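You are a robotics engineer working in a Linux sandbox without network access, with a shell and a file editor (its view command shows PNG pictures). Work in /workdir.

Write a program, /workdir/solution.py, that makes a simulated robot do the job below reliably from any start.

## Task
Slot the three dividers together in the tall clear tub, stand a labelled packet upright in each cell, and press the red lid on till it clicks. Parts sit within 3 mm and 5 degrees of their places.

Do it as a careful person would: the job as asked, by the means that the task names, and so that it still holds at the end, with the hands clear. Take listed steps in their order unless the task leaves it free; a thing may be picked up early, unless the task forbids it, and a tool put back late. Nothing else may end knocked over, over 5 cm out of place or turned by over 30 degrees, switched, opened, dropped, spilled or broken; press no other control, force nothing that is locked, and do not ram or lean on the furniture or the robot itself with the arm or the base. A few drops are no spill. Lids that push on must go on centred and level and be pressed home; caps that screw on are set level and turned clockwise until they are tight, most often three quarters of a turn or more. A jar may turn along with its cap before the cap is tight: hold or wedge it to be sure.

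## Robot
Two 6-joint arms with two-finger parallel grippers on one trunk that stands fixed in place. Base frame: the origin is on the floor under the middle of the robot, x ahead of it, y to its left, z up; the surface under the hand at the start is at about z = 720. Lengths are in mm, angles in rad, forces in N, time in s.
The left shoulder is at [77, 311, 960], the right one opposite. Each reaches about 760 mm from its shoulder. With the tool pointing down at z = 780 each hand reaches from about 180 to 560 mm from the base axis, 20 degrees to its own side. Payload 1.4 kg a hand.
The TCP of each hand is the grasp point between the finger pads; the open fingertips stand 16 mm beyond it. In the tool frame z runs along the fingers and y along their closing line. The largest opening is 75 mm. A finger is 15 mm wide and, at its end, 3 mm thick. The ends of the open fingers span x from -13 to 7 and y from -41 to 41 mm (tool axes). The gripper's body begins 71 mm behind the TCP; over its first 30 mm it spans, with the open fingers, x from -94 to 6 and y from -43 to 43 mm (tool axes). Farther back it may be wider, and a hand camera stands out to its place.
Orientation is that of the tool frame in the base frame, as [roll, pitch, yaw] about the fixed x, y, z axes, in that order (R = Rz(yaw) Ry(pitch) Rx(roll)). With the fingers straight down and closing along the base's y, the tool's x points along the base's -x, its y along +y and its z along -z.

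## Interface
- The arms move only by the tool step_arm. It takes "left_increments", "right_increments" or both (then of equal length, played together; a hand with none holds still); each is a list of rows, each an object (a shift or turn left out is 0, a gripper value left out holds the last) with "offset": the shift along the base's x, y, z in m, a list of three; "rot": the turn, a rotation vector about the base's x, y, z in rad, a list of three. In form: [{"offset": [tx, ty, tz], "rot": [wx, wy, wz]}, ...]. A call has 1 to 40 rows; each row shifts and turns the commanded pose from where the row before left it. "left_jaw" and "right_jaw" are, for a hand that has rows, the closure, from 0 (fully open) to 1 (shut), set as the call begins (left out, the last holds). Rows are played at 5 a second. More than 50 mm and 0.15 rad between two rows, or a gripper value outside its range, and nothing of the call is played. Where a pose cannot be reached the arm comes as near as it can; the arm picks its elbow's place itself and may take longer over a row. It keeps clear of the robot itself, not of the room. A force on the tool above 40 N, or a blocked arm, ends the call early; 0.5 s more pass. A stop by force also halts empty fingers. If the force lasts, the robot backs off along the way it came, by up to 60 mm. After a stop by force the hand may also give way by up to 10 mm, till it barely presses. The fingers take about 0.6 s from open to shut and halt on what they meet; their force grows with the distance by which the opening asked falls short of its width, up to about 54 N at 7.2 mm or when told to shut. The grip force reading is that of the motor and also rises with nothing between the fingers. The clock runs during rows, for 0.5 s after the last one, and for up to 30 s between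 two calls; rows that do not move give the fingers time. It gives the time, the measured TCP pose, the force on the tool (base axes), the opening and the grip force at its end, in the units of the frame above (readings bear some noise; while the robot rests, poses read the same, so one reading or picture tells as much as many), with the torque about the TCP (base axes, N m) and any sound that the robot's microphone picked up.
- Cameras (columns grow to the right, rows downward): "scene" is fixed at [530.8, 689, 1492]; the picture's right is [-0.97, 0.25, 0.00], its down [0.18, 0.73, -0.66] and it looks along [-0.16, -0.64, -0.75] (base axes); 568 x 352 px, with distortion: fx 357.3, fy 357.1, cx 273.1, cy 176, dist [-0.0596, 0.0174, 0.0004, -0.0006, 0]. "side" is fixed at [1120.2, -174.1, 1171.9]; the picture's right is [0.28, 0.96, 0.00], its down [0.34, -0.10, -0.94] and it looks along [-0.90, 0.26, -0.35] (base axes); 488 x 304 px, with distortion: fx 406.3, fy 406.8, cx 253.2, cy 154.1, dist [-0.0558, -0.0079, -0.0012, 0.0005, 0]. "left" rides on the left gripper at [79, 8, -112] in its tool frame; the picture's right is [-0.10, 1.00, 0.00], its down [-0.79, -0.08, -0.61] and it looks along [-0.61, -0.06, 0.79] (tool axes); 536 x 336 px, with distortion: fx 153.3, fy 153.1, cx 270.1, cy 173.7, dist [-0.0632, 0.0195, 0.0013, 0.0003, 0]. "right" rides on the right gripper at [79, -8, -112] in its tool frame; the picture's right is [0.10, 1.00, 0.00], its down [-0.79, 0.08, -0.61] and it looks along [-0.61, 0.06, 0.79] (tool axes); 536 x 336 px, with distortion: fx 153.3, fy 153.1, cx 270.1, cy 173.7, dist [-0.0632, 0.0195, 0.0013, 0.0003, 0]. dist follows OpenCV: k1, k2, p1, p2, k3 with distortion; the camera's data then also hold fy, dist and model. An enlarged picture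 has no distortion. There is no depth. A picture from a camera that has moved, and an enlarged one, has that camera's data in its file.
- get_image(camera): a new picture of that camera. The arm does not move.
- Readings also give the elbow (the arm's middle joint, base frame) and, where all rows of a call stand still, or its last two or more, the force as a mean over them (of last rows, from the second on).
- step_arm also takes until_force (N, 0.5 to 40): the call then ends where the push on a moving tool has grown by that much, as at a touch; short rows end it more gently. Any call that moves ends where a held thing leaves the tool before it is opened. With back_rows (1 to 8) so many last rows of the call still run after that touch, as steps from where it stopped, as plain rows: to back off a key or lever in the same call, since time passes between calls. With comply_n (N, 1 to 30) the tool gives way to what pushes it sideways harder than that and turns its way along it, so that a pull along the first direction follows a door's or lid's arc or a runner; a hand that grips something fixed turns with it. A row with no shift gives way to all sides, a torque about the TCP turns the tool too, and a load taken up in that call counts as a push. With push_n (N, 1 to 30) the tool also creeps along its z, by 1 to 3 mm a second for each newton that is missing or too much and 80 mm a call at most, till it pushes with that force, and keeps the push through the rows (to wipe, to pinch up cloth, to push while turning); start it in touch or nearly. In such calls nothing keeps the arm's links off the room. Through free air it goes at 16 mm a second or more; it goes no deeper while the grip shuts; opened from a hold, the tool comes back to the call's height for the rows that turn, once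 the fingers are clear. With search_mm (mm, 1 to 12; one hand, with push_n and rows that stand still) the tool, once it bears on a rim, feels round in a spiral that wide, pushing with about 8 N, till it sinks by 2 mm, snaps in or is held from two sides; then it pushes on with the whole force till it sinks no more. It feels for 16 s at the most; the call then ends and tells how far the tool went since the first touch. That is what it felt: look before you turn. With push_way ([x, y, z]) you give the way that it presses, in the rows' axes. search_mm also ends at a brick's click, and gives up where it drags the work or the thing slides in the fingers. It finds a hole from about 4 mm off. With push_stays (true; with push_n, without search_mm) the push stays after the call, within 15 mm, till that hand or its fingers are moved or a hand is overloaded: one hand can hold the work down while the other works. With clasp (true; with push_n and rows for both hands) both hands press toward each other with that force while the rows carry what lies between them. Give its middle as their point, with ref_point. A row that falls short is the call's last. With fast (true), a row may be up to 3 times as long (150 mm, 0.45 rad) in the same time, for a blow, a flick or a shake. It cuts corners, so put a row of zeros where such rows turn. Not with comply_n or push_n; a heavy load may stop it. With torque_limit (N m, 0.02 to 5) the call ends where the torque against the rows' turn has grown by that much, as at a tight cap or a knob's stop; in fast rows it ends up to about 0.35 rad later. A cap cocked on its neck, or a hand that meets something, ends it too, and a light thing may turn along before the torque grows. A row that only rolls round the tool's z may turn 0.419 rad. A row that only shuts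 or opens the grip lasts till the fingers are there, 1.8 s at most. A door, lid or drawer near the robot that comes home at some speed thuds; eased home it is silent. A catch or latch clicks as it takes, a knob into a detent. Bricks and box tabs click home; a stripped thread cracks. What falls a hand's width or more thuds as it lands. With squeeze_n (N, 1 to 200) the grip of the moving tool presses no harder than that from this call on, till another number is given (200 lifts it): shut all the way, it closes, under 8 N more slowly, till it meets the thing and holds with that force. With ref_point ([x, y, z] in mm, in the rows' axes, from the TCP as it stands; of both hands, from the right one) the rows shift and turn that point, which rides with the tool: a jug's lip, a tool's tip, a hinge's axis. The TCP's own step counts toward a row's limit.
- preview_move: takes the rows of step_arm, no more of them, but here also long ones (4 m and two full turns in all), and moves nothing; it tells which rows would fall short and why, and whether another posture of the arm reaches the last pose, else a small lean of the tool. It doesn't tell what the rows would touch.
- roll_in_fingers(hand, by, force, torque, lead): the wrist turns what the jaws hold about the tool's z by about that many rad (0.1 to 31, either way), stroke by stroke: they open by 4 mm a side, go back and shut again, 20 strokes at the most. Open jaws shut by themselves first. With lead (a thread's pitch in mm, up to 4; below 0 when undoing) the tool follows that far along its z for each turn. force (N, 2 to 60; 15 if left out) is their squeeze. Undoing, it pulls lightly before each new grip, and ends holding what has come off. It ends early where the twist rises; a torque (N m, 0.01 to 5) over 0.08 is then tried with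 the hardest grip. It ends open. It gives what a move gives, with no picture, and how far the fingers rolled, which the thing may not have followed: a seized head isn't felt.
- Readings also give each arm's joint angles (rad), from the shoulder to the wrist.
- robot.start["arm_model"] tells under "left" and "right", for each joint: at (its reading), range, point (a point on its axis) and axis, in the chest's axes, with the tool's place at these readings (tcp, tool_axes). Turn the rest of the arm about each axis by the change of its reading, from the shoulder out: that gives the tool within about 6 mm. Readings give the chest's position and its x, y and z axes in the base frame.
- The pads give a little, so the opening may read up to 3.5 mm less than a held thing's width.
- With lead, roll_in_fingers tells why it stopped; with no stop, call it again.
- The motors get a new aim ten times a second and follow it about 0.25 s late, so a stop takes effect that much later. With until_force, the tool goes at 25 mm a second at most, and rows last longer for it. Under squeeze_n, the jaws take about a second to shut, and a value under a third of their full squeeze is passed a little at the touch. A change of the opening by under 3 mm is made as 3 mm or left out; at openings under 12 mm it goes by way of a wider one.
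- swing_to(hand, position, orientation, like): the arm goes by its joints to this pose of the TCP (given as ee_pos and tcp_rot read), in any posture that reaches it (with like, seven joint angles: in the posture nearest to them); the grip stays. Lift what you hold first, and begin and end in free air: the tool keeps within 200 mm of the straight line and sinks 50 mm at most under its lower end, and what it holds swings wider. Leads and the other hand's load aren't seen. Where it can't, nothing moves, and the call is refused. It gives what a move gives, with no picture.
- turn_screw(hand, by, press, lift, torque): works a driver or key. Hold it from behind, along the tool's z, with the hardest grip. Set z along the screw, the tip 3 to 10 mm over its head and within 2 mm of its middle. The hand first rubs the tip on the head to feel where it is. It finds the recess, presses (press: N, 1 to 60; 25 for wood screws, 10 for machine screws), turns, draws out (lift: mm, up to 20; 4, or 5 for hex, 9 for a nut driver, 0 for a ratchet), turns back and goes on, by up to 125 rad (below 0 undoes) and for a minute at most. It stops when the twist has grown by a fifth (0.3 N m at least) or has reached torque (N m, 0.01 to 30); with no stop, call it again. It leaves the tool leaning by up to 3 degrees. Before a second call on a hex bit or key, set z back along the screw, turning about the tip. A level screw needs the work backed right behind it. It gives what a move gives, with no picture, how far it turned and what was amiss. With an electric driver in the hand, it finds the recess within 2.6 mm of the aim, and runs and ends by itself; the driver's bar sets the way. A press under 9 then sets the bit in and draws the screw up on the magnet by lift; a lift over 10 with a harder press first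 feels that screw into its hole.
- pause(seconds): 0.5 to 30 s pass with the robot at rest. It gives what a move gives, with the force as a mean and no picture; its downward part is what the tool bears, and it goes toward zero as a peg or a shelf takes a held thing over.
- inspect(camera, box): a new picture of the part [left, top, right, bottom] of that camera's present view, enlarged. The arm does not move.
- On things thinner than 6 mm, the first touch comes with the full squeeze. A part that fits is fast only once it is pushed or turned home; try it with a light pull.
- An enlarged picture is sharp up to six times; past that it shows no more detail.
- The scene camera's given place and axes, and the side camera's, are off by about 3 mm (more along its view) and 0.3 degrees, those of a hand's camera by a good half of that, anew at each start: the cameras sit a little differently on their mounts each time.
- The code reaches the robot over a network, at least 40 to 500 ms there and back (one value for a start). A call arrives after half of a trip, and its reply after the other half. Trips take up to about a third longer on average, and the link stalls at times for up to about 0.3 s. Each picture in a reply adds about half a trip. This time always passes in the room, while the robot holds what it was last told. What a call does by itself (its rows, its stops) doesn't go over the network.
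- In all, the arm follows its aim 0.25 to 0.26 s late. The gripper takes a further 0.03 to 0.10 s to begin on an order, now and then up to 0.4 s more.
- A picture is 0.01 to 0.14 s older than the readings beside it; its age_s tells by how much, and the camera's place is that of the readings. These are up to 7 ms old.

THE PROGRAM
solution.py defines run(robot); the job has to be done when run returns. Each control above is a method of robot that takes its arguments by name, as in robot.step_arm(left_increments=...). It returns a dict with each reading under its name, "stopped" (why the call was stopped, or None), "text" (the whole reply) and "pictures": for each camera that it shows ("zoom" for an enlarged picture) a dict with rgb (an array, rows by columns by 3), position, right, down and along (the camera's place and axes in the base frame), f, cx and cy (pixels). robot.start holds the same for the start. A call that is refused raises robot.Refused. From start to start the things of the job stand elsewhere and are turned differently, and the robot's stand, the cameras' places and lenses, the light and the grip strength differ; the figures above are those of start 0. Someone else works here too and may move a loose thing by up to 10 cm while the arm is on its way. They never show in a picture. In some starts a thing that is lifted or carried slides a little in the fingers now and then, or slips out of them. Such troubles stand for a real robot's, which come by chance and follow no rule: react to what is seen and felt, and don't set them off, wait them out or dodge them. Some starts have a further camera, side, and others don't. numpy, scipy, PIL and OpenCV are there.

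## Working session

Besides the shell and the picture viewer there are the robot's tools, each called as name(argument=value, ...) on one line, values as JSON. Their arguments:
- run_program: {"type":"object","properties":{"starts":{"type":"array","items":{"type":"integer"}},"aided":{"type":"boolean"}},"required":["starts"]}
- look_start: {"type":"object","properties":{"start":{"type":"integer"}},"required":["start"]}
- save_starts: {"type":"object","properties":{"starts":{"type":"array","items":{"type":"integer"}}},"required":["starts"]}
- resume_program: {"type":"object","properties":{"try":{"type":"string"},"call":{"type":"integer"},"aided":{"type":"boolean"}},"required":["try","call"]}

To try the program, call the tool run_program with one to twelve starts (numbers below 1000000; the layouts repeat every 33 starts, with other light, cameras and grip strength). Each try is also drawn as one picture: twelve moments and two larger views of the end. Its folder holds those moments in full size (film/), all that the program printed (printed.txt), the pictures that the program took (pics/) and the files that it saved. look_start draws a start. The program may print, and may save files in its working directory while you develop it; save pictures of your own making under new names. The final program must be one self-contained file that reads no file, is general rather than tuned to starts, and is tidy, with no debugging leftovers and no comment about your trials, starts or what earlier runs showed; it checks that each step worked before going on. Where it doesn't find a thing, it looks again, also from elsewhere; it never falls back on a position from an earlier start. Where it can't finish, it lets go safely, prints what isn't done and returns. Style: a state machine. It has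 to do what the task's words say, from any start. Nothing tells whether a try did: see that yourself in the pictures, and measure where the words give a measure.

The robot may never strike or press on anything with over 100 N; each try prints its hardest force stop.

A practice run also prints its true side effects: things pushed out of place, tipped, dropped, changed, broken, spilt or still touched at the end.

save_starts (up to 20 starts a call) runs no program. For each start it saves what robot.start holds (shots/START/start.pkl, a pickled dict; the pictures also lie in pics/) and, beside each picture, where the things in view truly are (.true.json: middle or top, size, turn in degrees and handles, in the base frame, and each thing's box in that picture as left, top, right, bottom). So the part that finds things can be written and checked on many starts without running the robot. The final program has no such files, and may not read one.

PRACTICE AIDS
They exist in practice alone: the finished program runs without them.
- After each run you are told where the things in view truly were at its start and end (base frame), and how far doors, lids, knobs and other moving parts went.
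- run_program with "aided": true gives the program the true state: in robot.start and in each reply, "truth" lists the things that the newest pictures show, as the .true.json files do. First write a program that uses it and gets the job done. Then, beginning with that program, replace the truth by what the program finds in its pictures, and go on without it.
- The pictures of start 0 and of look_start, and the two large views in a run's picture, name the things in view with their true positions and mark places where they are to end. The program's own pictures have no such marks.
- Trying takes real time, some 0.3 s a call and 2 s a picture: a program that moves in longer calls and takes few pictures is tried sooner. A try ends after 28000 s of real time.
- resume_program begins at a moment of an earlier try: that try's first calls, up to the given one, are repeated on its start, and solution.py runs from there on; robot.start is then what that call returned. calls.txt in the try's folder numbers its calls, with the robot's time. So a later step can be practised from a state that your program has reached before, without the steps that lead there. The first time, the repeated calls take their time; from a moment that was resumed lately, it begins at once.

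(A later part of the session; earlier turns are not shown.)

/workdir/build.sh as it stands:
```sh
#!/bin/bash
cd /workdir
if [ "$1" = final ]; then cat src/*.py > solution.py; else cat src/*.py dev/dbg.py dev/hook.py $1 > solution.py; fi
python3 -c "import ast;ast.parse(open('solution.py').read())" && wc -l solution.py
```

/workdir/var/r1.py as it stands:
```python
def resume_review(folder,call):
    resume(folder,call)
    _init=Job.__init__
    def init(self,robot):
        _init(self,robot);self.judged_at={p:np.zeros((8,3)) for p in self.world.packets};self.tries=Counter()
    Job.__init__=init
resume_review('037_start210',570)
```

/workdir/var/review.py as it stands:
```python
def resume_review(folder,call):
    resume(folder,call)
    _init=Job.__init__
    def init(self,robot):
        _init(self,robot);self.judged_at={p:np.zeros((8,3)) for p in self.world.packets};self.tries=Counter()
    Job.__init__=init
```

run_program(starts=[210,243,228,63,229,31], aided=true)

```text
start 210: the program ran to its end; ended at 1050 s after 743 calls; force stops 0; side effects: none; picture: runs/039_start210/film.png
truly, at the start (base frame, mm): tall clear tub middle [549.0, -18.0, 770.0], turned -101.0 degrees; short divider middle [525.0, 149.0, 766.0], turned 2.0 degrees; long divider middle [524.0, 177.0, 766.0], turned 2.0 degrees; long divider middle [526.0, 121.0, 766.0], turned 2.0 degrees; yellow label packet middle [409.0, 129.0, 764.0], turned 169.0 degrees; yellow label packet middle [426.0, -136.0, 764.0], turned -12.0 degrees; yellow label packet middle [503.0, -172.0, 764.0], turned -136.0 degrees; yellow label packet middle [408.0, 56.0, 764.0], turned -101.0 degrees; yellow label packet middle [425.0, -211.0, 764.0], turned -12.0 degrees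; yellow label packet middle [437.0, -31.0, 764.0], turned -72.0 degrees; red tub lid middle [581.0, 285.0, 738.0], turned -7.0 degrees; divider rest middle [525.0, 149.0, 734.0], turned -88.0 degrees; small zip bag middle [685.0, 242.0, 722.0]; small zip bag middle [682.0, 132.0, 722.0]; small zip bag middle [685.0, 352.0, 722.0]
truly, at the end (base frame, mm): tall clear tub middle [504.0, -19.0, 770.0], turned 165.0 degrees; short divider middle [504.0, -20.0, 756.0], turned -105.0 degrees; long divider middle [509.0, -1.0, 756.0], turned -15.0 degrees; long divider middle [499.0, -39.0, 756.0], turned -15.0 degrees; yellow label packet middle [470.0, -9.0, 768.0], turned 165.0 degrees; yellow label packet middle [538.0, -27.0, 768.0], turned -15.0 degrees; yellow label packet middle [528.0, -65.0, 768.0], turned 165.0 degrees; yellow label packet middle [549.0, 8.0, 768.0], turned -15.0 degrees; yellow label packet middle [459.0, -47.0, 768.0], turned -15.0 degrees; yellow label packet middle [480.0, 27.0, 768.0], turned -15.0 degrees; red tub lid middle [504.0, -19.0, 827.0], turned -15.0 degrees; divider rest middle [525.0, 149.0, 734.0], turned -88.0 degrees
truly, parts that move: kitchen scale tare button slides from 0 (shut) to 2 (open) mm: -0 at the start, -0 to -0 on the way, -0 at the end
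PRESS c722 1237s
   TEXT 734 heard: snap
Done: three dividers and six packets are in the tub, and the lid has clicked home.
END c743 1286s

start 243: the program ran to its end; ended at 1166 s after 689 calls; force stops 0; side effects: none; picture: runs/039_start243/film.png
truly, at the start (base frame, mm): tall clear tub middle [549.0, -18.0, 770.0], turned -101.0 degrees; short divider middle [525.0, 149.0, 766.0], turned 2.0 degrees; long divider middle [524.0, 177.0, 766.0], turned 2.0 degrees; long divider middle [526.0, 121.0, 766.0], turned 2.0 degrees; yellow label packet middle [409.0, 129.0, 764.0], turned 170.0 degrees; yellow label packet middle [426.0, -136.0, 764.0], turned -12.0 degrees; yellow label packet middle [503.0, -172.0, 764.0], turned -136.0 degrees; yellow label packet middle [408.0, 56.0, 764.0], turned -101.0 degrees; yellow label packet middle [425.0, -211.0, 764.0], turned -12.0 degrees; yellow label packet middle [437.0, -31.0, 764.0], turned -72.0 degrees; red tub lid middle [581.0, 285.0, 738.0], turned -7.0 degrees
truly, at the end (base frame, mm): tall clear tub middle [454.0, -24.0, 770.0], turned 180.0 degrees; short divider middle [454.0, -24.0, 756.0], turned -90.0 degrees; long divider middle [454.0, -5.0, 756.0], turned 0.0 degrees; long divider middle [453.0, -43.0, 756.0], turned 0.0 degrees; yellow label packet middle [418.0, 17.0, 768.0], turned 179.0 degrees; yellow label packet middle [490.0, -24.0, 768.0], turned 0.0 degrees; yellow label packet middle [489.0, -63.0, 768.0], turned 180.0 degrees; yellow label packet middle [490.0, 15.0, 768.0], turned 0.0 degrees; yellow label packet middle [418.0, -63.0, 768.0], turned -1.0 degrees; yellow label packet middle [419.0, -23.0, 768.0], turned 180.0 degrees; red tub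 lid middle [454.0, -24.0, 827.0], turned 0.0 degrees; divider rest middle [525.0, 149.0, 734.0], turned -88.0 degrees
truly, parts that move: kitchen scale tare button slides from 0 (shut) to 2 (open) mm: -0 at the start, -0 to -0 on the way, -0 at the end
PRESS c668 1328s
   TEXT 680 heard: snap
Done: three dividers and six packets are in the tub, and the lid has clicked home.
END c689 1380s

start 228: the program ran to its end; ended at 925 s after 695 calls; force stops 0; side effects: none; picture: runs/039_start228/film.png
truly, at the start (base frame, mm): tall clear tub middle [576.0, -39.0, 770.0], turned -81.0 degrees; short divider middle [526.0, 100.0, 766.0], turned 2.0 degrees; long divider middle [525.0, 128.0, 766.0], turned 2.0 degrees; long divider middle [527.0, 72.0, 766.0], turned 2.0 degrees; yellow label packet middle [461.0, -61.0, 764.0], turned 55.0 degrees; yellow label packet middle [431.0, -218.0, 764.0], turned -108.0 degrees; yellow label packet middle [399.0, -33.0, 764.0], turned 74.0 degrees; yellow label packet middle [513.0, -247.0, 764.0], turned 19.0 degrees; yellow label packet middle [569.0, -174.0, 764.0], turned 136.0 degrees; yellow label packet middle [600.0, -287.0, 764.0], turned -106.0 degrees; red tub lid middle [480.0, 311.0, 736.0], turned 128.0 degrees; divider rest middle [526.0, 100.0, 734.0], turned -88.0 degrees
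truly, at the end (base frame, mm): tall clear tub middle [441.0, -41.0, 770.0], turned -90.0 degrees; short divider middle [441.0, -41.0, 756.0], turned 0.0 degrees; long divider middle [421.0, -41.0, 756.0], turned -90.0 degrees; long divider middle [460.0, -41.0, 756.0], turned -90.0 degrees; yellow label packet middle [403.0, -76.0, 768.0], turned -90.0 degrees; yellow label packet middle [479.0, -77.0, 768.0], turned -90.0 degrees; yellow label packet middle [402.0, -7.0, 768.0], turned 90.0 degrees; yellow label packet middle [440.0, -77.0, 768.0], turned 91.0 degrees; yellow label packet middle [479.0, -6.0, 768.0], turned -90.0 degrees; yellow label packet middle [440.0, -6.0, 768.0], turned -89.0 degrees; red tub lid middle [441.0, -41.0, 827.0], turned 91.0 degrees
truly, parts that move: kitchen scale tare button slides from 0 (shut) to 2 (open) mm: -0 at the start, -0 to -0 on the way, -0 at the end
PRESS c676 1112s
   TEXT 687 heard: snap
Done: three dividers and six packets are in the tub, and the lid has clicked home.
END c695 1157s

start 63: the program ran to its end; ended at 1066 s after 681 calls; force stops 0; side effects: none; picture: runs/039_start63/film.png
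truly, at the start (base frame, mm): tall clear tub middle [576.0, -39.0, 770.0], turned -81.0 degrees; short divider middle [526.0, 100.0, 766.0], turned 2.0 degrees; long divider middle [525.0, 128.0, 766.0], turned 2.0 degrees; long divider middle [527.0, 72.0, 766.0], turned 2.0 degrees; yellow label packet middle [461.0, -61.0, 764.0], turned 55.0 degrees; yellow label packet middle [431.0, -218.0, 764.0], turned -108.0 degrees; yellow label packet middle [399.0, -33.0, 764.0], turned 74.0 degrees; yellow label packet middle [513.0, -247.0, 764.0], turned 19.0 degrees; yellow label packet middle [569.0, -174.0, 764.0], turned 136.0 degrees; yellow label packet middle [600.0, -287.0, 764.0], turned -106.0 degrees; red tub lid middle [480.0, 311.0, 736.0], turned 128.0 degrees; divider rest middle [526.0, 100.0, 734.0], turned -88.0 degrees; small zip bag middle [682.0, 82.0, 722.0]; small zip bag middle [680.0, 192.0, 722.0]
truly, at the end (base frame, mm): tall clear tub middle [507.0, -24.0, 770.0], turned 0.0 degrees; short divider middle [507.0, -24.0, 756.0], turned -90.0 degrees; long divider middle [507.0, -43.0, 756.0], turned 0.0 degrees; long divider middle [507.0, -4.0, 756.0], turned 0.0 degrees; yellow label packet middle [542.0, 15.0, 768.0], turned -180.0 degrees; yellow label packet middle [471.0, -64.0, 768.0], turned 180.0 degrees; yellow label packet middle [470.0, 16.0, 768.0], turned 0.0 degrees; yellow label packet middle [471.0, -24.0, 768.0], turned 0.0 degrees; yellow label packet middle [543.0, -24.0, 768.0], turned 180.0 degrees; yellow label packet middle [542.0, -64.0, 768.0], turned -179.0 degrees; red tub lid middle [507.0, -24.0, 827.0], turned 180.0 degrees
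truly, parts that move: kitchen scale tare button slides from 0 (shut) to 2 (open) mm: -0 at the start, -0 to -0 on the way, -0 at the end
PRESS c660 1229s
   TEXT 672 heard: snap
Done: three dividers and six packets are in the tub, and the lid has clicked home.
END c681 1280s

start 229: the program ran to its end; ended at 808 s after 600 calls; force stops 0; side effects: none; picture: runs/039_start229/film.png
truly, at the start (base frame, mm): tall clear tub middle [486.0, -95.0, 770.0], turned -92.0 degrees; short divider middle [554.0, 78.0, 766.0], turned -3.0 degrees; long divider middle [556.0, 106.0, 766.0], turned -3.0 degrees; long divider middle [553.0, 50.0, 766.0], turned -3.0 degrees; yellow label packet middle [465.0, -228.0, 764.0], turned 168.0 degrees; yellow label packet middle [469.0, -322.0, 764.0], turned -65.0 degrees; yellow label packet middle [356.0, -180.0, 764.0], turned -7.0 degrees; yellow label packet middle [415.0, -317.0, 764.0], turned 91.0 degrees; yellow label packet middle [606.0, -92.0, 764.0], turned -71.0 degrees; yellow label packet middle [347.0, -338.0, 764.0], turned 96.0 degrees; red tub lid middle [475.0, 267.0, 736.0], turned 9.0 degrees; divider rest middle [554.0, 78.0, 734.0], turned -93.0 degrees; small zip bag middle [630.0, 142.0, 722.0]; small zip bag middle [632.0, 32.0, 722.0]; small zip bag middle [635.0, 252.0, 722.0]; flour scoop middle [650.0, -230.0, 736.0], turned -86.0 degrees
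truly, at the end (base frame, mm): tall clear tub middle [414.0, -59.0, 770.0], turned 180.0 degrees; short divider middle [414.0, -59.0, 756.0], turned -90.0 degrees; long divider middle [415.0, -40.0, 756.0], turned 0.0 degrees; long divider middle [415.0, -79.0, 756.0], turned 0.0 degrees; yellow label packet middle [377.0, -99.0, 768.0], turned -180.0 degrees; yellow label packet middle [379.0, -60.0, 768.0], turned -1.0 degrees; yellow label packet middle [379.0, -20.0, 768.0], turned -1.0 degrees; yellow label packet middle [450.0, -60.0, 768.0], turned -1.0 degrees; yellow label packet middle [451.0, -100.0, 768.0], turned 179.0 degrees; yellow label packet middle [451.0, -21.0, 768.0], turned 180.0 degrees; red tub lid middle [414.0, -59.0, 827.0], turned 0.0 degrees
truly, parts that move: kitchen scale tare button slides from 0 (shut) to 2 (open) mm: -0 at the start, -0 to -0 on the way, -0 at the end
PRESS c579 923s
   TEXT 591 heard: snap
Done: three dividers and six packets are in the tub, and the lid has clicked home.
END c600 970s

start 31: the program ran to its end; ended at 924 s after 584 calls; force stops 0; side effects: none; picture: runs/039_start31/film.png
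truly, at the start (base frame, mm): tall clear tub middle [486.0, -95.0, 770.0], turned -92.0 degrees; short divider middle [554.0, 78.0, 766.0], turned -3.0 degrees; long divider middle [556.0, 106.0, 766.0], turned -3.0 degrees; long divider middle [553.0, 50.0, 766.0], turned -3.0 degrees; yellow label packet middle [465.0, -228.0, 764.0], turned 168.0 degrees; yellow label packet middle [469.0, -322.0, 764.0], turned -65.0 degrees; yellow label packet middle [356.0, -180.0, 764.0], turned -7.0 degrees; yellow label packet middle [415.0, -317.0, 764.0], turned 91.0 degrees; yellow label packet middle [606.0, -92.0, 764.0], turned -71.0 degrees; yellow label packet middle [347.0, -338.0, 764.0], turned 96.0 degrees; red tub lid middle [475.0, 267.0, 736.0], turned 9.0 degrees; divider rest middle [554.0, 78.0, 734.0], turned -93.0 degrees; small zip bag middle [630.0, 142.0, 722.0]; small zip bag middle [632.0, 32.0, 722.0]; small zip bag middle [635.0, 252.0, 722.0]
truly, at the end (base frame, mm): tall clear tub middle [408.0, -65.0, 770.0], turned -90.0 degrees; short divider middle [408.0, -65.0, 756.0], turned 0.0 degrees; long divider middle [428.0, -66.0, 756.0], turned -90.0 degrees; long divider middle [388.0, -66.0, 756.0], turned -91.0 degrees; yellow label packet middle [406.0, -101.0, 768.0], turned -89.0 degrees; yellow label packet middle [368.0, -101.0, 768.0], turned 91.0 degrees; yellow label packet middle [407.0, -29.0, 768.0], turned 90.0 degrees; yellow label packet middle [447.0, -30.0, 768.0], turned 90.0 degrees; yellow label packet middle [447.0, -101.0, 768.0], turned -90.0 degrees; yellow label packet middle [368.0, -29.0, 768.0], turned 90.0 degrees; red tub lid middle [408.0, -65.0, 827.0], turned -90.0 degrees
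truly, parts that move: kitchen scale tare button slides from 0 (shut) to 2 (open) mm: -0 at the start, -0 to -0 on the way, -0 at the end
PRESS c565 1053s
   TEXT 576 heard: snap
Done: three dividers and six packets are in the tub, and the lid has clicked home.
END c584 1099s
```

```bash
cd /workdir; python3 truth.py 039; for s in 210 243 228 63 229 31; do echo == $s; grep -E "^(APPROACH|REVIEW|RETRIEVE|RECOVER|FOLLOW)|STOPPED|BLOCKED|MISSING" runs/039_start$s/full.txt | awk '{ if ($1=="APPROACH") {printf "%s:%s%s ", $2, substr($4,1,3), ($5=="divider"? substr($6,1,1) $8 : substr($5,1,1) $7)} else printf "[%s] ", substr($0,1,60)}'; echo; done
```

```text
039_start210  1.4 1.9 1.6 0.9 1.1 0.5
039_start228  1.4 1.0 1.6 1.0 1.1 1.0
039_start229  1.8 0.9 0.4 0.8 2.0 1.2
039_start243  2.0 0.4 0.6 0.4 0.1 1.4
039_start31  1.9 0.9 1.3 0.2 0.3 1.2
039_start63  0.8 1.2 1.5 0.3 0.3 1.4
36 mean [-0.05 -0.13] std [0.69 0.95]
== 210
c64:pacl0.2 c100:tubr23.6 c141:shol3.0 [  look 47 c219 0.8s MISSING short 0.30 (s0.24/17 r0.28/15 l0] c225:lonl0.5 c273:lonl0.6 c322:pacl0.3 c373:pacr0.5 c421:pacl0.6 c473:pacr1.2 c524:pacr1.4 c571:pacr1.4 c618:pacl2.2 c675:lidl0.4 
== 243
c64:pacl0.3 c106:pacl0.1 c143:tubr15.5 c181:shol0.5 c231:lonl0.5 c281:lonl0.5 c331:pacl0.1 c374:pacr0.3 c422:pacr0.4 c468:pacl0.4 c517:pacr0.6 c568:pacl0.9 c624:lidl0.1 
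== 228
[  look 6 c19 0.0s MISSING packet 0.00 (s0.00/0) err [ 1. -5.] [  look 9 c22 0.2s MISSING packet 0.04 (s0.04/33) err [ -2. -] [  look 10 c23 0.2s MISSING packet 0.01 (s0.01/28) err [31. 9] [  look 11 c24 0.2s MISSING packet 0.02 (s0.02/18) err [21. 1] c79:pacl0.4 c116:pacr2.2 c158:tubr23.2 c196:shol0.4 c244:lonl0.5 c291:lonl0.6 c339:pacr0.0 c388:pacl0.5 [  look 97 c431 0.6s MISSING packet 0.26 (s0.25/4 r0.08/8 l0.] [  look 98 c435 0.6s MISSING packet 0.29 (s0.30/6 r0.12/7 l0.] c441:pacr0.7 c487:pacr1.4 c536:pacr2.3 c583:pacr4.2 c630:lidl0.3 
== 63
[  look 8 c21 0.2s MISSING packet 0.22 (s0.22/19) err [-19.  ] [  look 10 c24 1.3s short 0.75 (s0.70/12 r0.63/8) err [-9.3 -] [  look 11 c26 1.1s short 0.75 (s0.69/12 l0.66/11) err [-8.7 ] c65:pacr0.5 c105:tubr30.1 c156:shol2.9 c209:lonl0.6 c258:lonl0.9 c306:pacr0.1 c352:pacr0.5 c398:pacr1.0 c443:pacr0.9 c488:pacl2.2 c538:pacr5.5 c549:pacr4.2 c608:lidl0.5 
== 229
c65:tubr22.5 c102:shol0.7 [  look 35 c150 1.0s MISSING short 0.40 (s0.32/32 r0.43/19 l0] c156:lonl0.5 c205:lonl0.6 c252:pacr0.0 c299:pacr0.0 c345:pacr0.4 c391:pacr0.4 c439:pacr0.5 c486:pacr9.1 c533:lidl0.1 
== 31
c65:tubr22.6 c102:shol0.8 c148:lonl0.5 c201:lonl0.6 c249:pacr0.0 c295:pacr0.0 c341:pacr0.4 c383:pacr0.4 c428:pacr0.5 c473:pacr9.1 c521:lidl0.1 
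```

View /workdir/runs/039_start229/film.png

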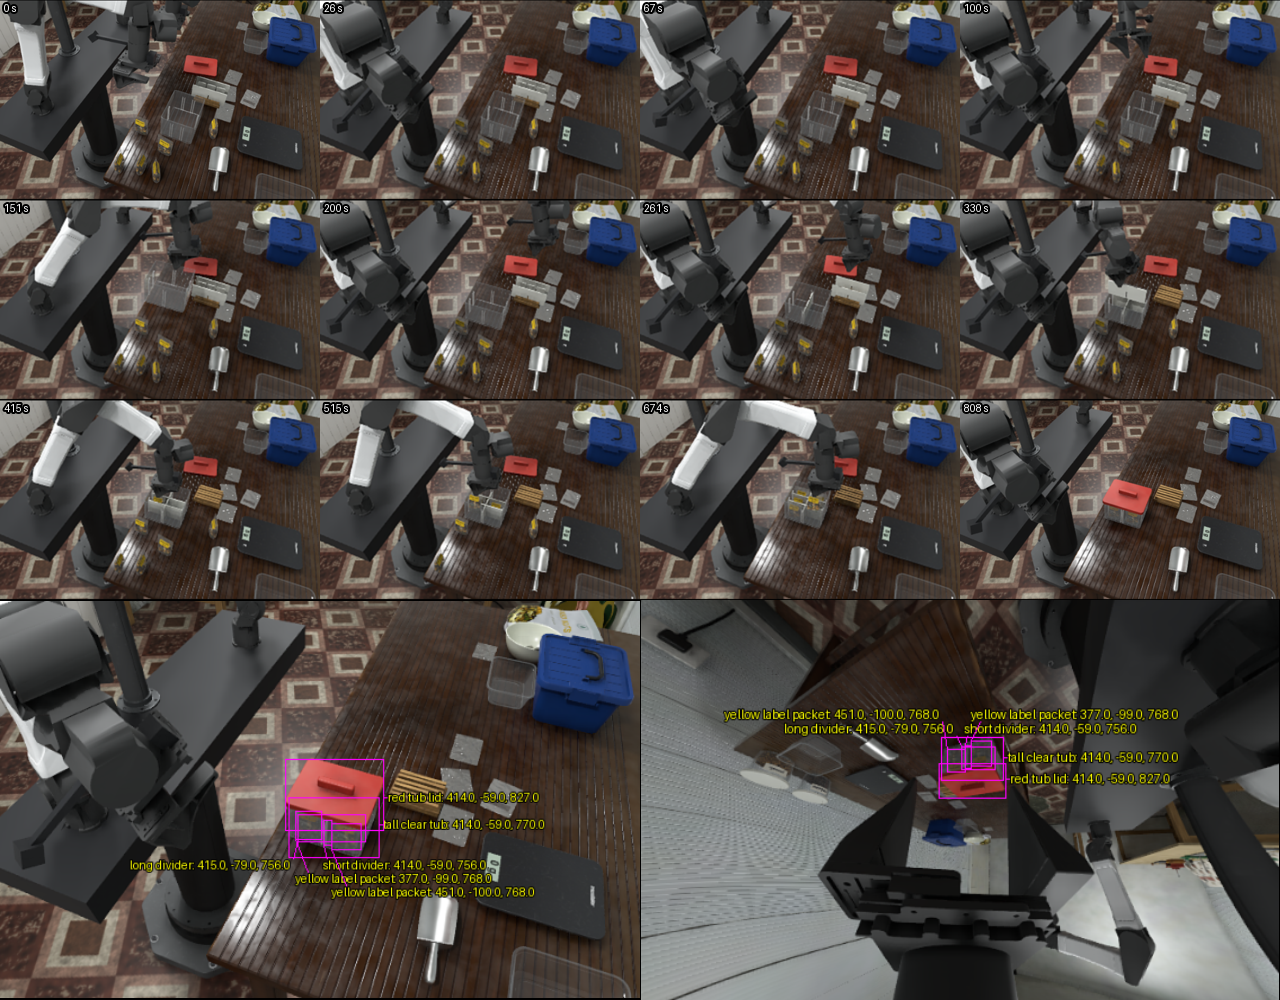

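```bash
cd /workdir; grep -E "^CHOOSE" runs/039_start243/full.txt | tail -3; (cat var/review.py; echo "resume_review('039_start243',624)") > var/r1.py; ./build.sh var/r1.py
```

```text
CHOOSE c624 1252s
CHOOSE c668 1328s
CHOOSE c686 1371s
1810 solution.py
```

resume_program(try="039_start243", call=624, aided=true)

```text
start 243: the program ran to its end; ended at 1316 s after 181 calls; force stops 0; side effects: none; picture: runs/040_start243/film.png
truly, at the start (base frame, mm): tall clear tub middle [549.0, -18.0, 770.0], turned -101.0 degrees; short divider middle [525.0, 149.0, 766.0], turned 2.0 degrees; long divider middle [524.0, 177.0, 766.0], turned 2.0 degrees; long divider middle [526.0, 121.0, 766.0], turned 2.0 degrees; yellow label packet middle [409.0, 129.0, 764.0], turned 170.0 degrees; yellow label packet middle [426.0, -136.0, 764.0], turned -12.0 degrees; yellow label packet middle [503.0, -172.0, 764.0], turned -136.0 degrees; yellow label packet middle [408.0, 56.0, 764.0], turned -101.0 degrees; yellow label packet middle [425.0, -211.0, 764.0], turned -12.0 degrees; yellow label packet middle [437.0, -31.0, 764.0], turned -72.0 degrees; red tub lid middle [581.0, 285.0, 738.0], turned -7.0 degrees
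truly, at the end (base frame, mm): tall clear tub middle [453.0, -24.0, 770.0], turned 180.0 degrees; short divider middle [453.0, -24.0, 756.0], turned -90.0 degrees; long divider middle [453.0, -5.0, 756.0], turned 0.0 degrees; long divider middle [453.0, -43.0, 756.0], turned 0.0 degrees; yellow label packet middle [419.0, 16.0, 768.0], turned -180.0 degrees; yellow label packet middle [489.0, -23.0, 768.0], turned 0.0 degrees; yellow label packet middle [489.0, -62.0, 768.0], turned -180.0 degrees; yellow label packet middle [489.0, 16.0, 768.0], turned 1.0 degrees; yellow label packet middle [418.0, -63.0, 768.0], turned 0.0 degrees; yellow label packet middle [418.0, -22.0, 768.0], turned 180.0 degrees; red tub lid middle [453.0, -24.0, 827.0], turned 0.0 degrees; divider rest middle [525.0, 149.0, 734.0], turned -88.0 degrees
truly, parts that move: kitchen scale tare button slides from 0 (shut) to 2 (open) mm: -0 at the start, -0 to -0 on the way, -0 at the end
REVIEW c624 1038s
PRESS c784 1295s
   TEXT 796 heard: snap
Done: three dividers and six packets are in the tub, and the lid has clicked home.
END c805 1349s
```

```bash
cd /workdir; python3 truth.py 040; sed -n '1,26p' runs/040_start243/full.txt | cut -c1-190; (cat var/review.py; echo "resume_review('032_start103',806)") > var/r1.py; ./build.sh var/r1.py
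```

```text
040_start243  2.0 1.0 1.0 1.0 0.8 2.1
6 mean [-0.42 -0.33] std [0.75 1.11]
CHOOSE c624 1038s
REVIEW c624 1038s
  look 136 c632 0.5s packet 0.79 (s0.72/11 r0.77/20 l0.51/8) err [1.5 2.8 0.6] yaw -0.0 tilt 0.1/0 | tub 0.82 (s0.84/235 r0.79/187 l0.80/213) err [ 1.1  2.1 -0.1] yaw -0.3 tilt 0.1/0
  look 137 c635 0.4s packet 0.82 (s0.75/21 r0.74/17 l0.75/20) err [1.2 2.  0.5] yaw 0.0 tilt 0.1/0 | tub 0.82 (s0.84/235 r0.79/187 l0.81/212) err [ 1.   2.  -0.1] yaw -0.3 tilt 0.1/0
  look 138 c638 0.5s packet 0.74 (s0.72/11 r0.65/16 l0.52/6) err [1.3 2.5 0.3] yaw -0.6 tilt 0.2/0 | tub 0.82 (s0.84/235 r0.78/186 l0.80/212) err [ 1.   1.9 -0.1] yaw -0.3 tilt 0.1/0
  look 139 c641 0.4s packet 0.80 (s0.73/11 r0.73/18 l0.61/8) err [0.8 2.3 0.5] yaw -1.0 tilt 0.3/0 | tub 0.81 (s0.84/235 r0.77/187 l0.80/212) err [ 1.   1.9 -0.1] yaw -0.3 tilt 0.1/0
  look 140 c644 0.4s packet 0.79 (s0.77/22 r0.63/13 l0.72/19) err [1.2 2.2 0.3] yaw 0.2 tilt 0.3/0 | tub 0.80 (s0.84/235 r0.74/187 l0.79/212) err [ 1.   1.9 -0.1] yaw -0.3 tilt 0.1/0
       misfit [-0.3  0.   0.5 -0.3 -0.7  0.1] gap 74.9 F [1.0, -1.3, 0.7] slid 
  look 141 c647 0.4s packet 0.79 (s0.73/11 r0.67/14 l0.61/7) err [0.7 2.2 0.1] yaw -0.6 tilt 0.4/0 | tub 0.80 (s0.84/235 r0.72/188 l0.80/212) err [ 1.   1.9 -0.1] yaw -0.3 tilt 0.1/0
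  look 142 c651 0.5s packet 0.70 (s0.72/11 r0.62/20 l0.49/8) err [1.7 2.8 0.7] yaw 0.0 tilt 0.1/0 | tub 0.85 (s0.84/235 r0.87/166 l0.81/212) err [ 1.1  2.1 -0.1] yaw -0.3 tilt 0.1/0
  look 143 c654 0.5s packet 0.80 (s0.75/21 r0.72/17 l0.73/20) err [1.3 2.1 0.6] yaw 0.1 tilt 0.1/0 | tub 0.84 (s0.84/235 r0.87/167 l0.80/212) err [ 1.1  2.  -0.1] yaw -0.3 tilt 0.1/0
  look 144 c657 0.5s packet 0.72 (s0.72/11 r0.63/20 l0.50/6) err [1.4 2.7 0.4] yaw -0.5 tilt 0.1/0 | tub 0.84 (s0.84/235 r0.86/167 l0.79/212) err [ 1.1  2.  -0.1] yaw -0.3 tilt 0.1/0
  look 145 c660 0.4s packet 0.80 (s0.74/11 r0.73/18 l0.59/8) err [1.1 2.6 0.6] yaw -0.8 tilt 0.3/0 | tub 0.84 (s0.83/235 r0.86/167 l0.81/212) err [ 1.1  2.  -0.1] yaw -0.3 tilt 0.1/0
  look 146 c663 0.5s packet 0.81 (s0.77/22 r0.71/16 l0.73/19) err [1.3 2.3 0.3] yaw 0.3 tilt 0.1/0 | tub 0.84 (s0.83/235 r0.86/167 l0.80/212) err [ 1.1  1.9 -0.1] yaw -0.3 tilt 0.1/0
       misfit [-0.2  0.   0.6 -0.3 -0.7  0.2] gap 74.9 F [-0.2, -0.9, -0.2] slid 
  look 147 c666 0.5s packet 0.80 (s0.74/11 r0.71/19 l0.60/7) err [0.9 2.5 0.3] yaw -0.5 tilt 0.2/0 | tub 0.83 (s0.83/235 r0.84/167 l0.80/212) err [ 1.1  1.9 -0.1] yaw -0.3 tilt 0.1/0
  look 148 c670 0.5s packet 0.73 (s0.73/11 r0.69/34 l0.52/8) err [1.6 2.6 0.7] yaw 0.1 tilt 0.3/0 | tub 0.85 (s0.85/235 r0.87/175 l0.80/213) err [ 1.   2.1 -0.1] yaw -0.3 tilt 0.1/0
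  look 149 c673 0.5s packet 0.76 (s0.74/21 r0.64/27 l0.74/20) err [1.2 2.2 0.7] yaw 0.0 tilt 0.1/0 | tub 0.85 (s0.85/235 r0.87/175 l0.81/213) err [ 1.   2.1 -0.1] yaw -0.3 tilt 0.1/0
  look 150 c676 0.5s packet 0.74 (s0.72/11 r0.67/25 l0.52/7) err [1.3 2.7 0.4] yaw -0.5 tilt 0.2/0 | tub 0.85 (s0.85/235 r0.87/175 l0.80/213) err [ 1.   2.1 -0.1] yaw -0.3 tilt 0.1/0
  look 151 c679 0.5s packet 0.75 (s0.73/11 r0.68/35 l0.59/8) err [0.9 2.7 0.6] yaw -0.8 tilt 0.2/0 | tub 0.84 (s0.85/235 r0.87/175 l0.79/213) err [ 1.   2.2 -0.1] yaw -0.3 tilt 0.1/0
  look 152 c682 0.5s packet 0.73 (s0.76/22 r0.53/21 l0.72/19) err [1.2 2.5 0.4] yaw 0.2 tilt 0.3/0 | tub 0.84 (s0.85/235 r0.87/175 l0.80/213) err [ 1.   2.2 -0.1] yaw -0.3 tilt 0.1/0
       misfit [-0.3  0.   0.5 -0.3 -0.8  0.3] gap 74.9 F [0.3, -0.5, -0.8] slid 
  look 153 c685 0.5s packet 0.73 (s0.73/11 r0.62/26 l0.61/7) err [0.8 2.7 0.3] yaw -0.5 tilt 0.4/0 | tub 0.85 (s0.85/235 r0.86/174 l0.81/213) err [ 1.   2.2 -0.1] yaw -0.3 tilt 0.1/0
CHOOSE c685 1116s
APPROACH c685 1116s packet left cost 0.4 at [419.  19.] grasp [ 0.  0. 88.] tilt 10 to [-36.  39.   4.]
  look 154 c694 0.3s tub 0.86 (s0.85/209 r0.84/218 l0.89/167) err [ 1.1  2.  -0.1] yaw -0.2 tilt 0.1/0
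1810 solution.py
```

resume_program(try="032_start103", call=806, aided=true)

```text
start 103: the program ran to its end; ended at 1414 s after 350 calls; force stops 0; side effects: none; picture: runs/041_start103/film.png
truly, at the start (base frame, mm): tall clear tub middle [483.0, -111.0, 770.0], turned -176.0 degrees; short divider middle [513.0, 35.0, 766.0], turned -15.0 degrees; long divider middle [521.0, 62.0, 766.0], turned -15.0 degrees; long divider middle [506.0, 8.0, 766.0], turned -15.0 degrees; yellow label packet middle [353.0, -233.0, 764.0], turned -72.0 degrees; yellow label packet middle [373.0, -331.0, 764.0], turned 77.0 degrees; yellow label packet middle [361.0, -125.0, 764.0], turned 62.0 degrees; yellow label packet middle [429.0, -240.0, 764.0], turned -135.0 degrees; yellow label packet middle [524.0, -264.0, 764.0], turned 123.0 degrees; yellow label packet middle [442.0, -318.0, 764.0], turned 32.0 degrees; red tub lid middle [465.0, 206.0, 736.0], turned -113.0 degrees; divider rest middle [513.0, 35.0, 734.0], turned -105.0 degrees; small zip bag middle [630.0, 142.0, 722.0]; small zip bag middle [632.0, 32.0, 722.0]; small zip bag middle [635.0, 252.0, 722.0]
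truly, at the end (base frame, mm): tall clear tub middle [494.0, -125.0, 770.0], turned -177.0 degrees; short divider middle [494.0, -125.0, 756.0], turned 93.0 degrees; long divider middle [493.0, -106.0, 756.0], turned 3.0 degrees; long divider middle [495.0, -144.0, 756.0], turned 3.0 degrees; yellow label packet middle [530.0, -122.0, 768.0], turned -177.0 degrees; yellow label packet middle [533.0, -163.0, 768.0], turned 3.0 degrees; yellow label packet middle [455.0, -88.0, 768.0], turned 4.0 degrees; yellow label packet middle [459.0, -167.0, 768.0], turned -176.0 degrees; yellow label packet middle [528.0, -84.0, 768.0], turned -177.0 degrees; yellow label packet middle [457.0, -128.0, 768.0], turned 4.0 degrees; red tub lid middle [494.0, -125.0, 827.0], turned -177.0 degrees
truly, parts that move: kitchen scale tare button slides from 0 (shut) to 2 (open) mm: -0 at the start, -0 to -0 on the way, -0 at the end
REVIEW c806 1167s
PRESS c1139 1714s
   TEXT 1147 heard: snap
Done: three dividers and six packets are in the tub, and the lid has clicked home.
END c1156 1753s
```

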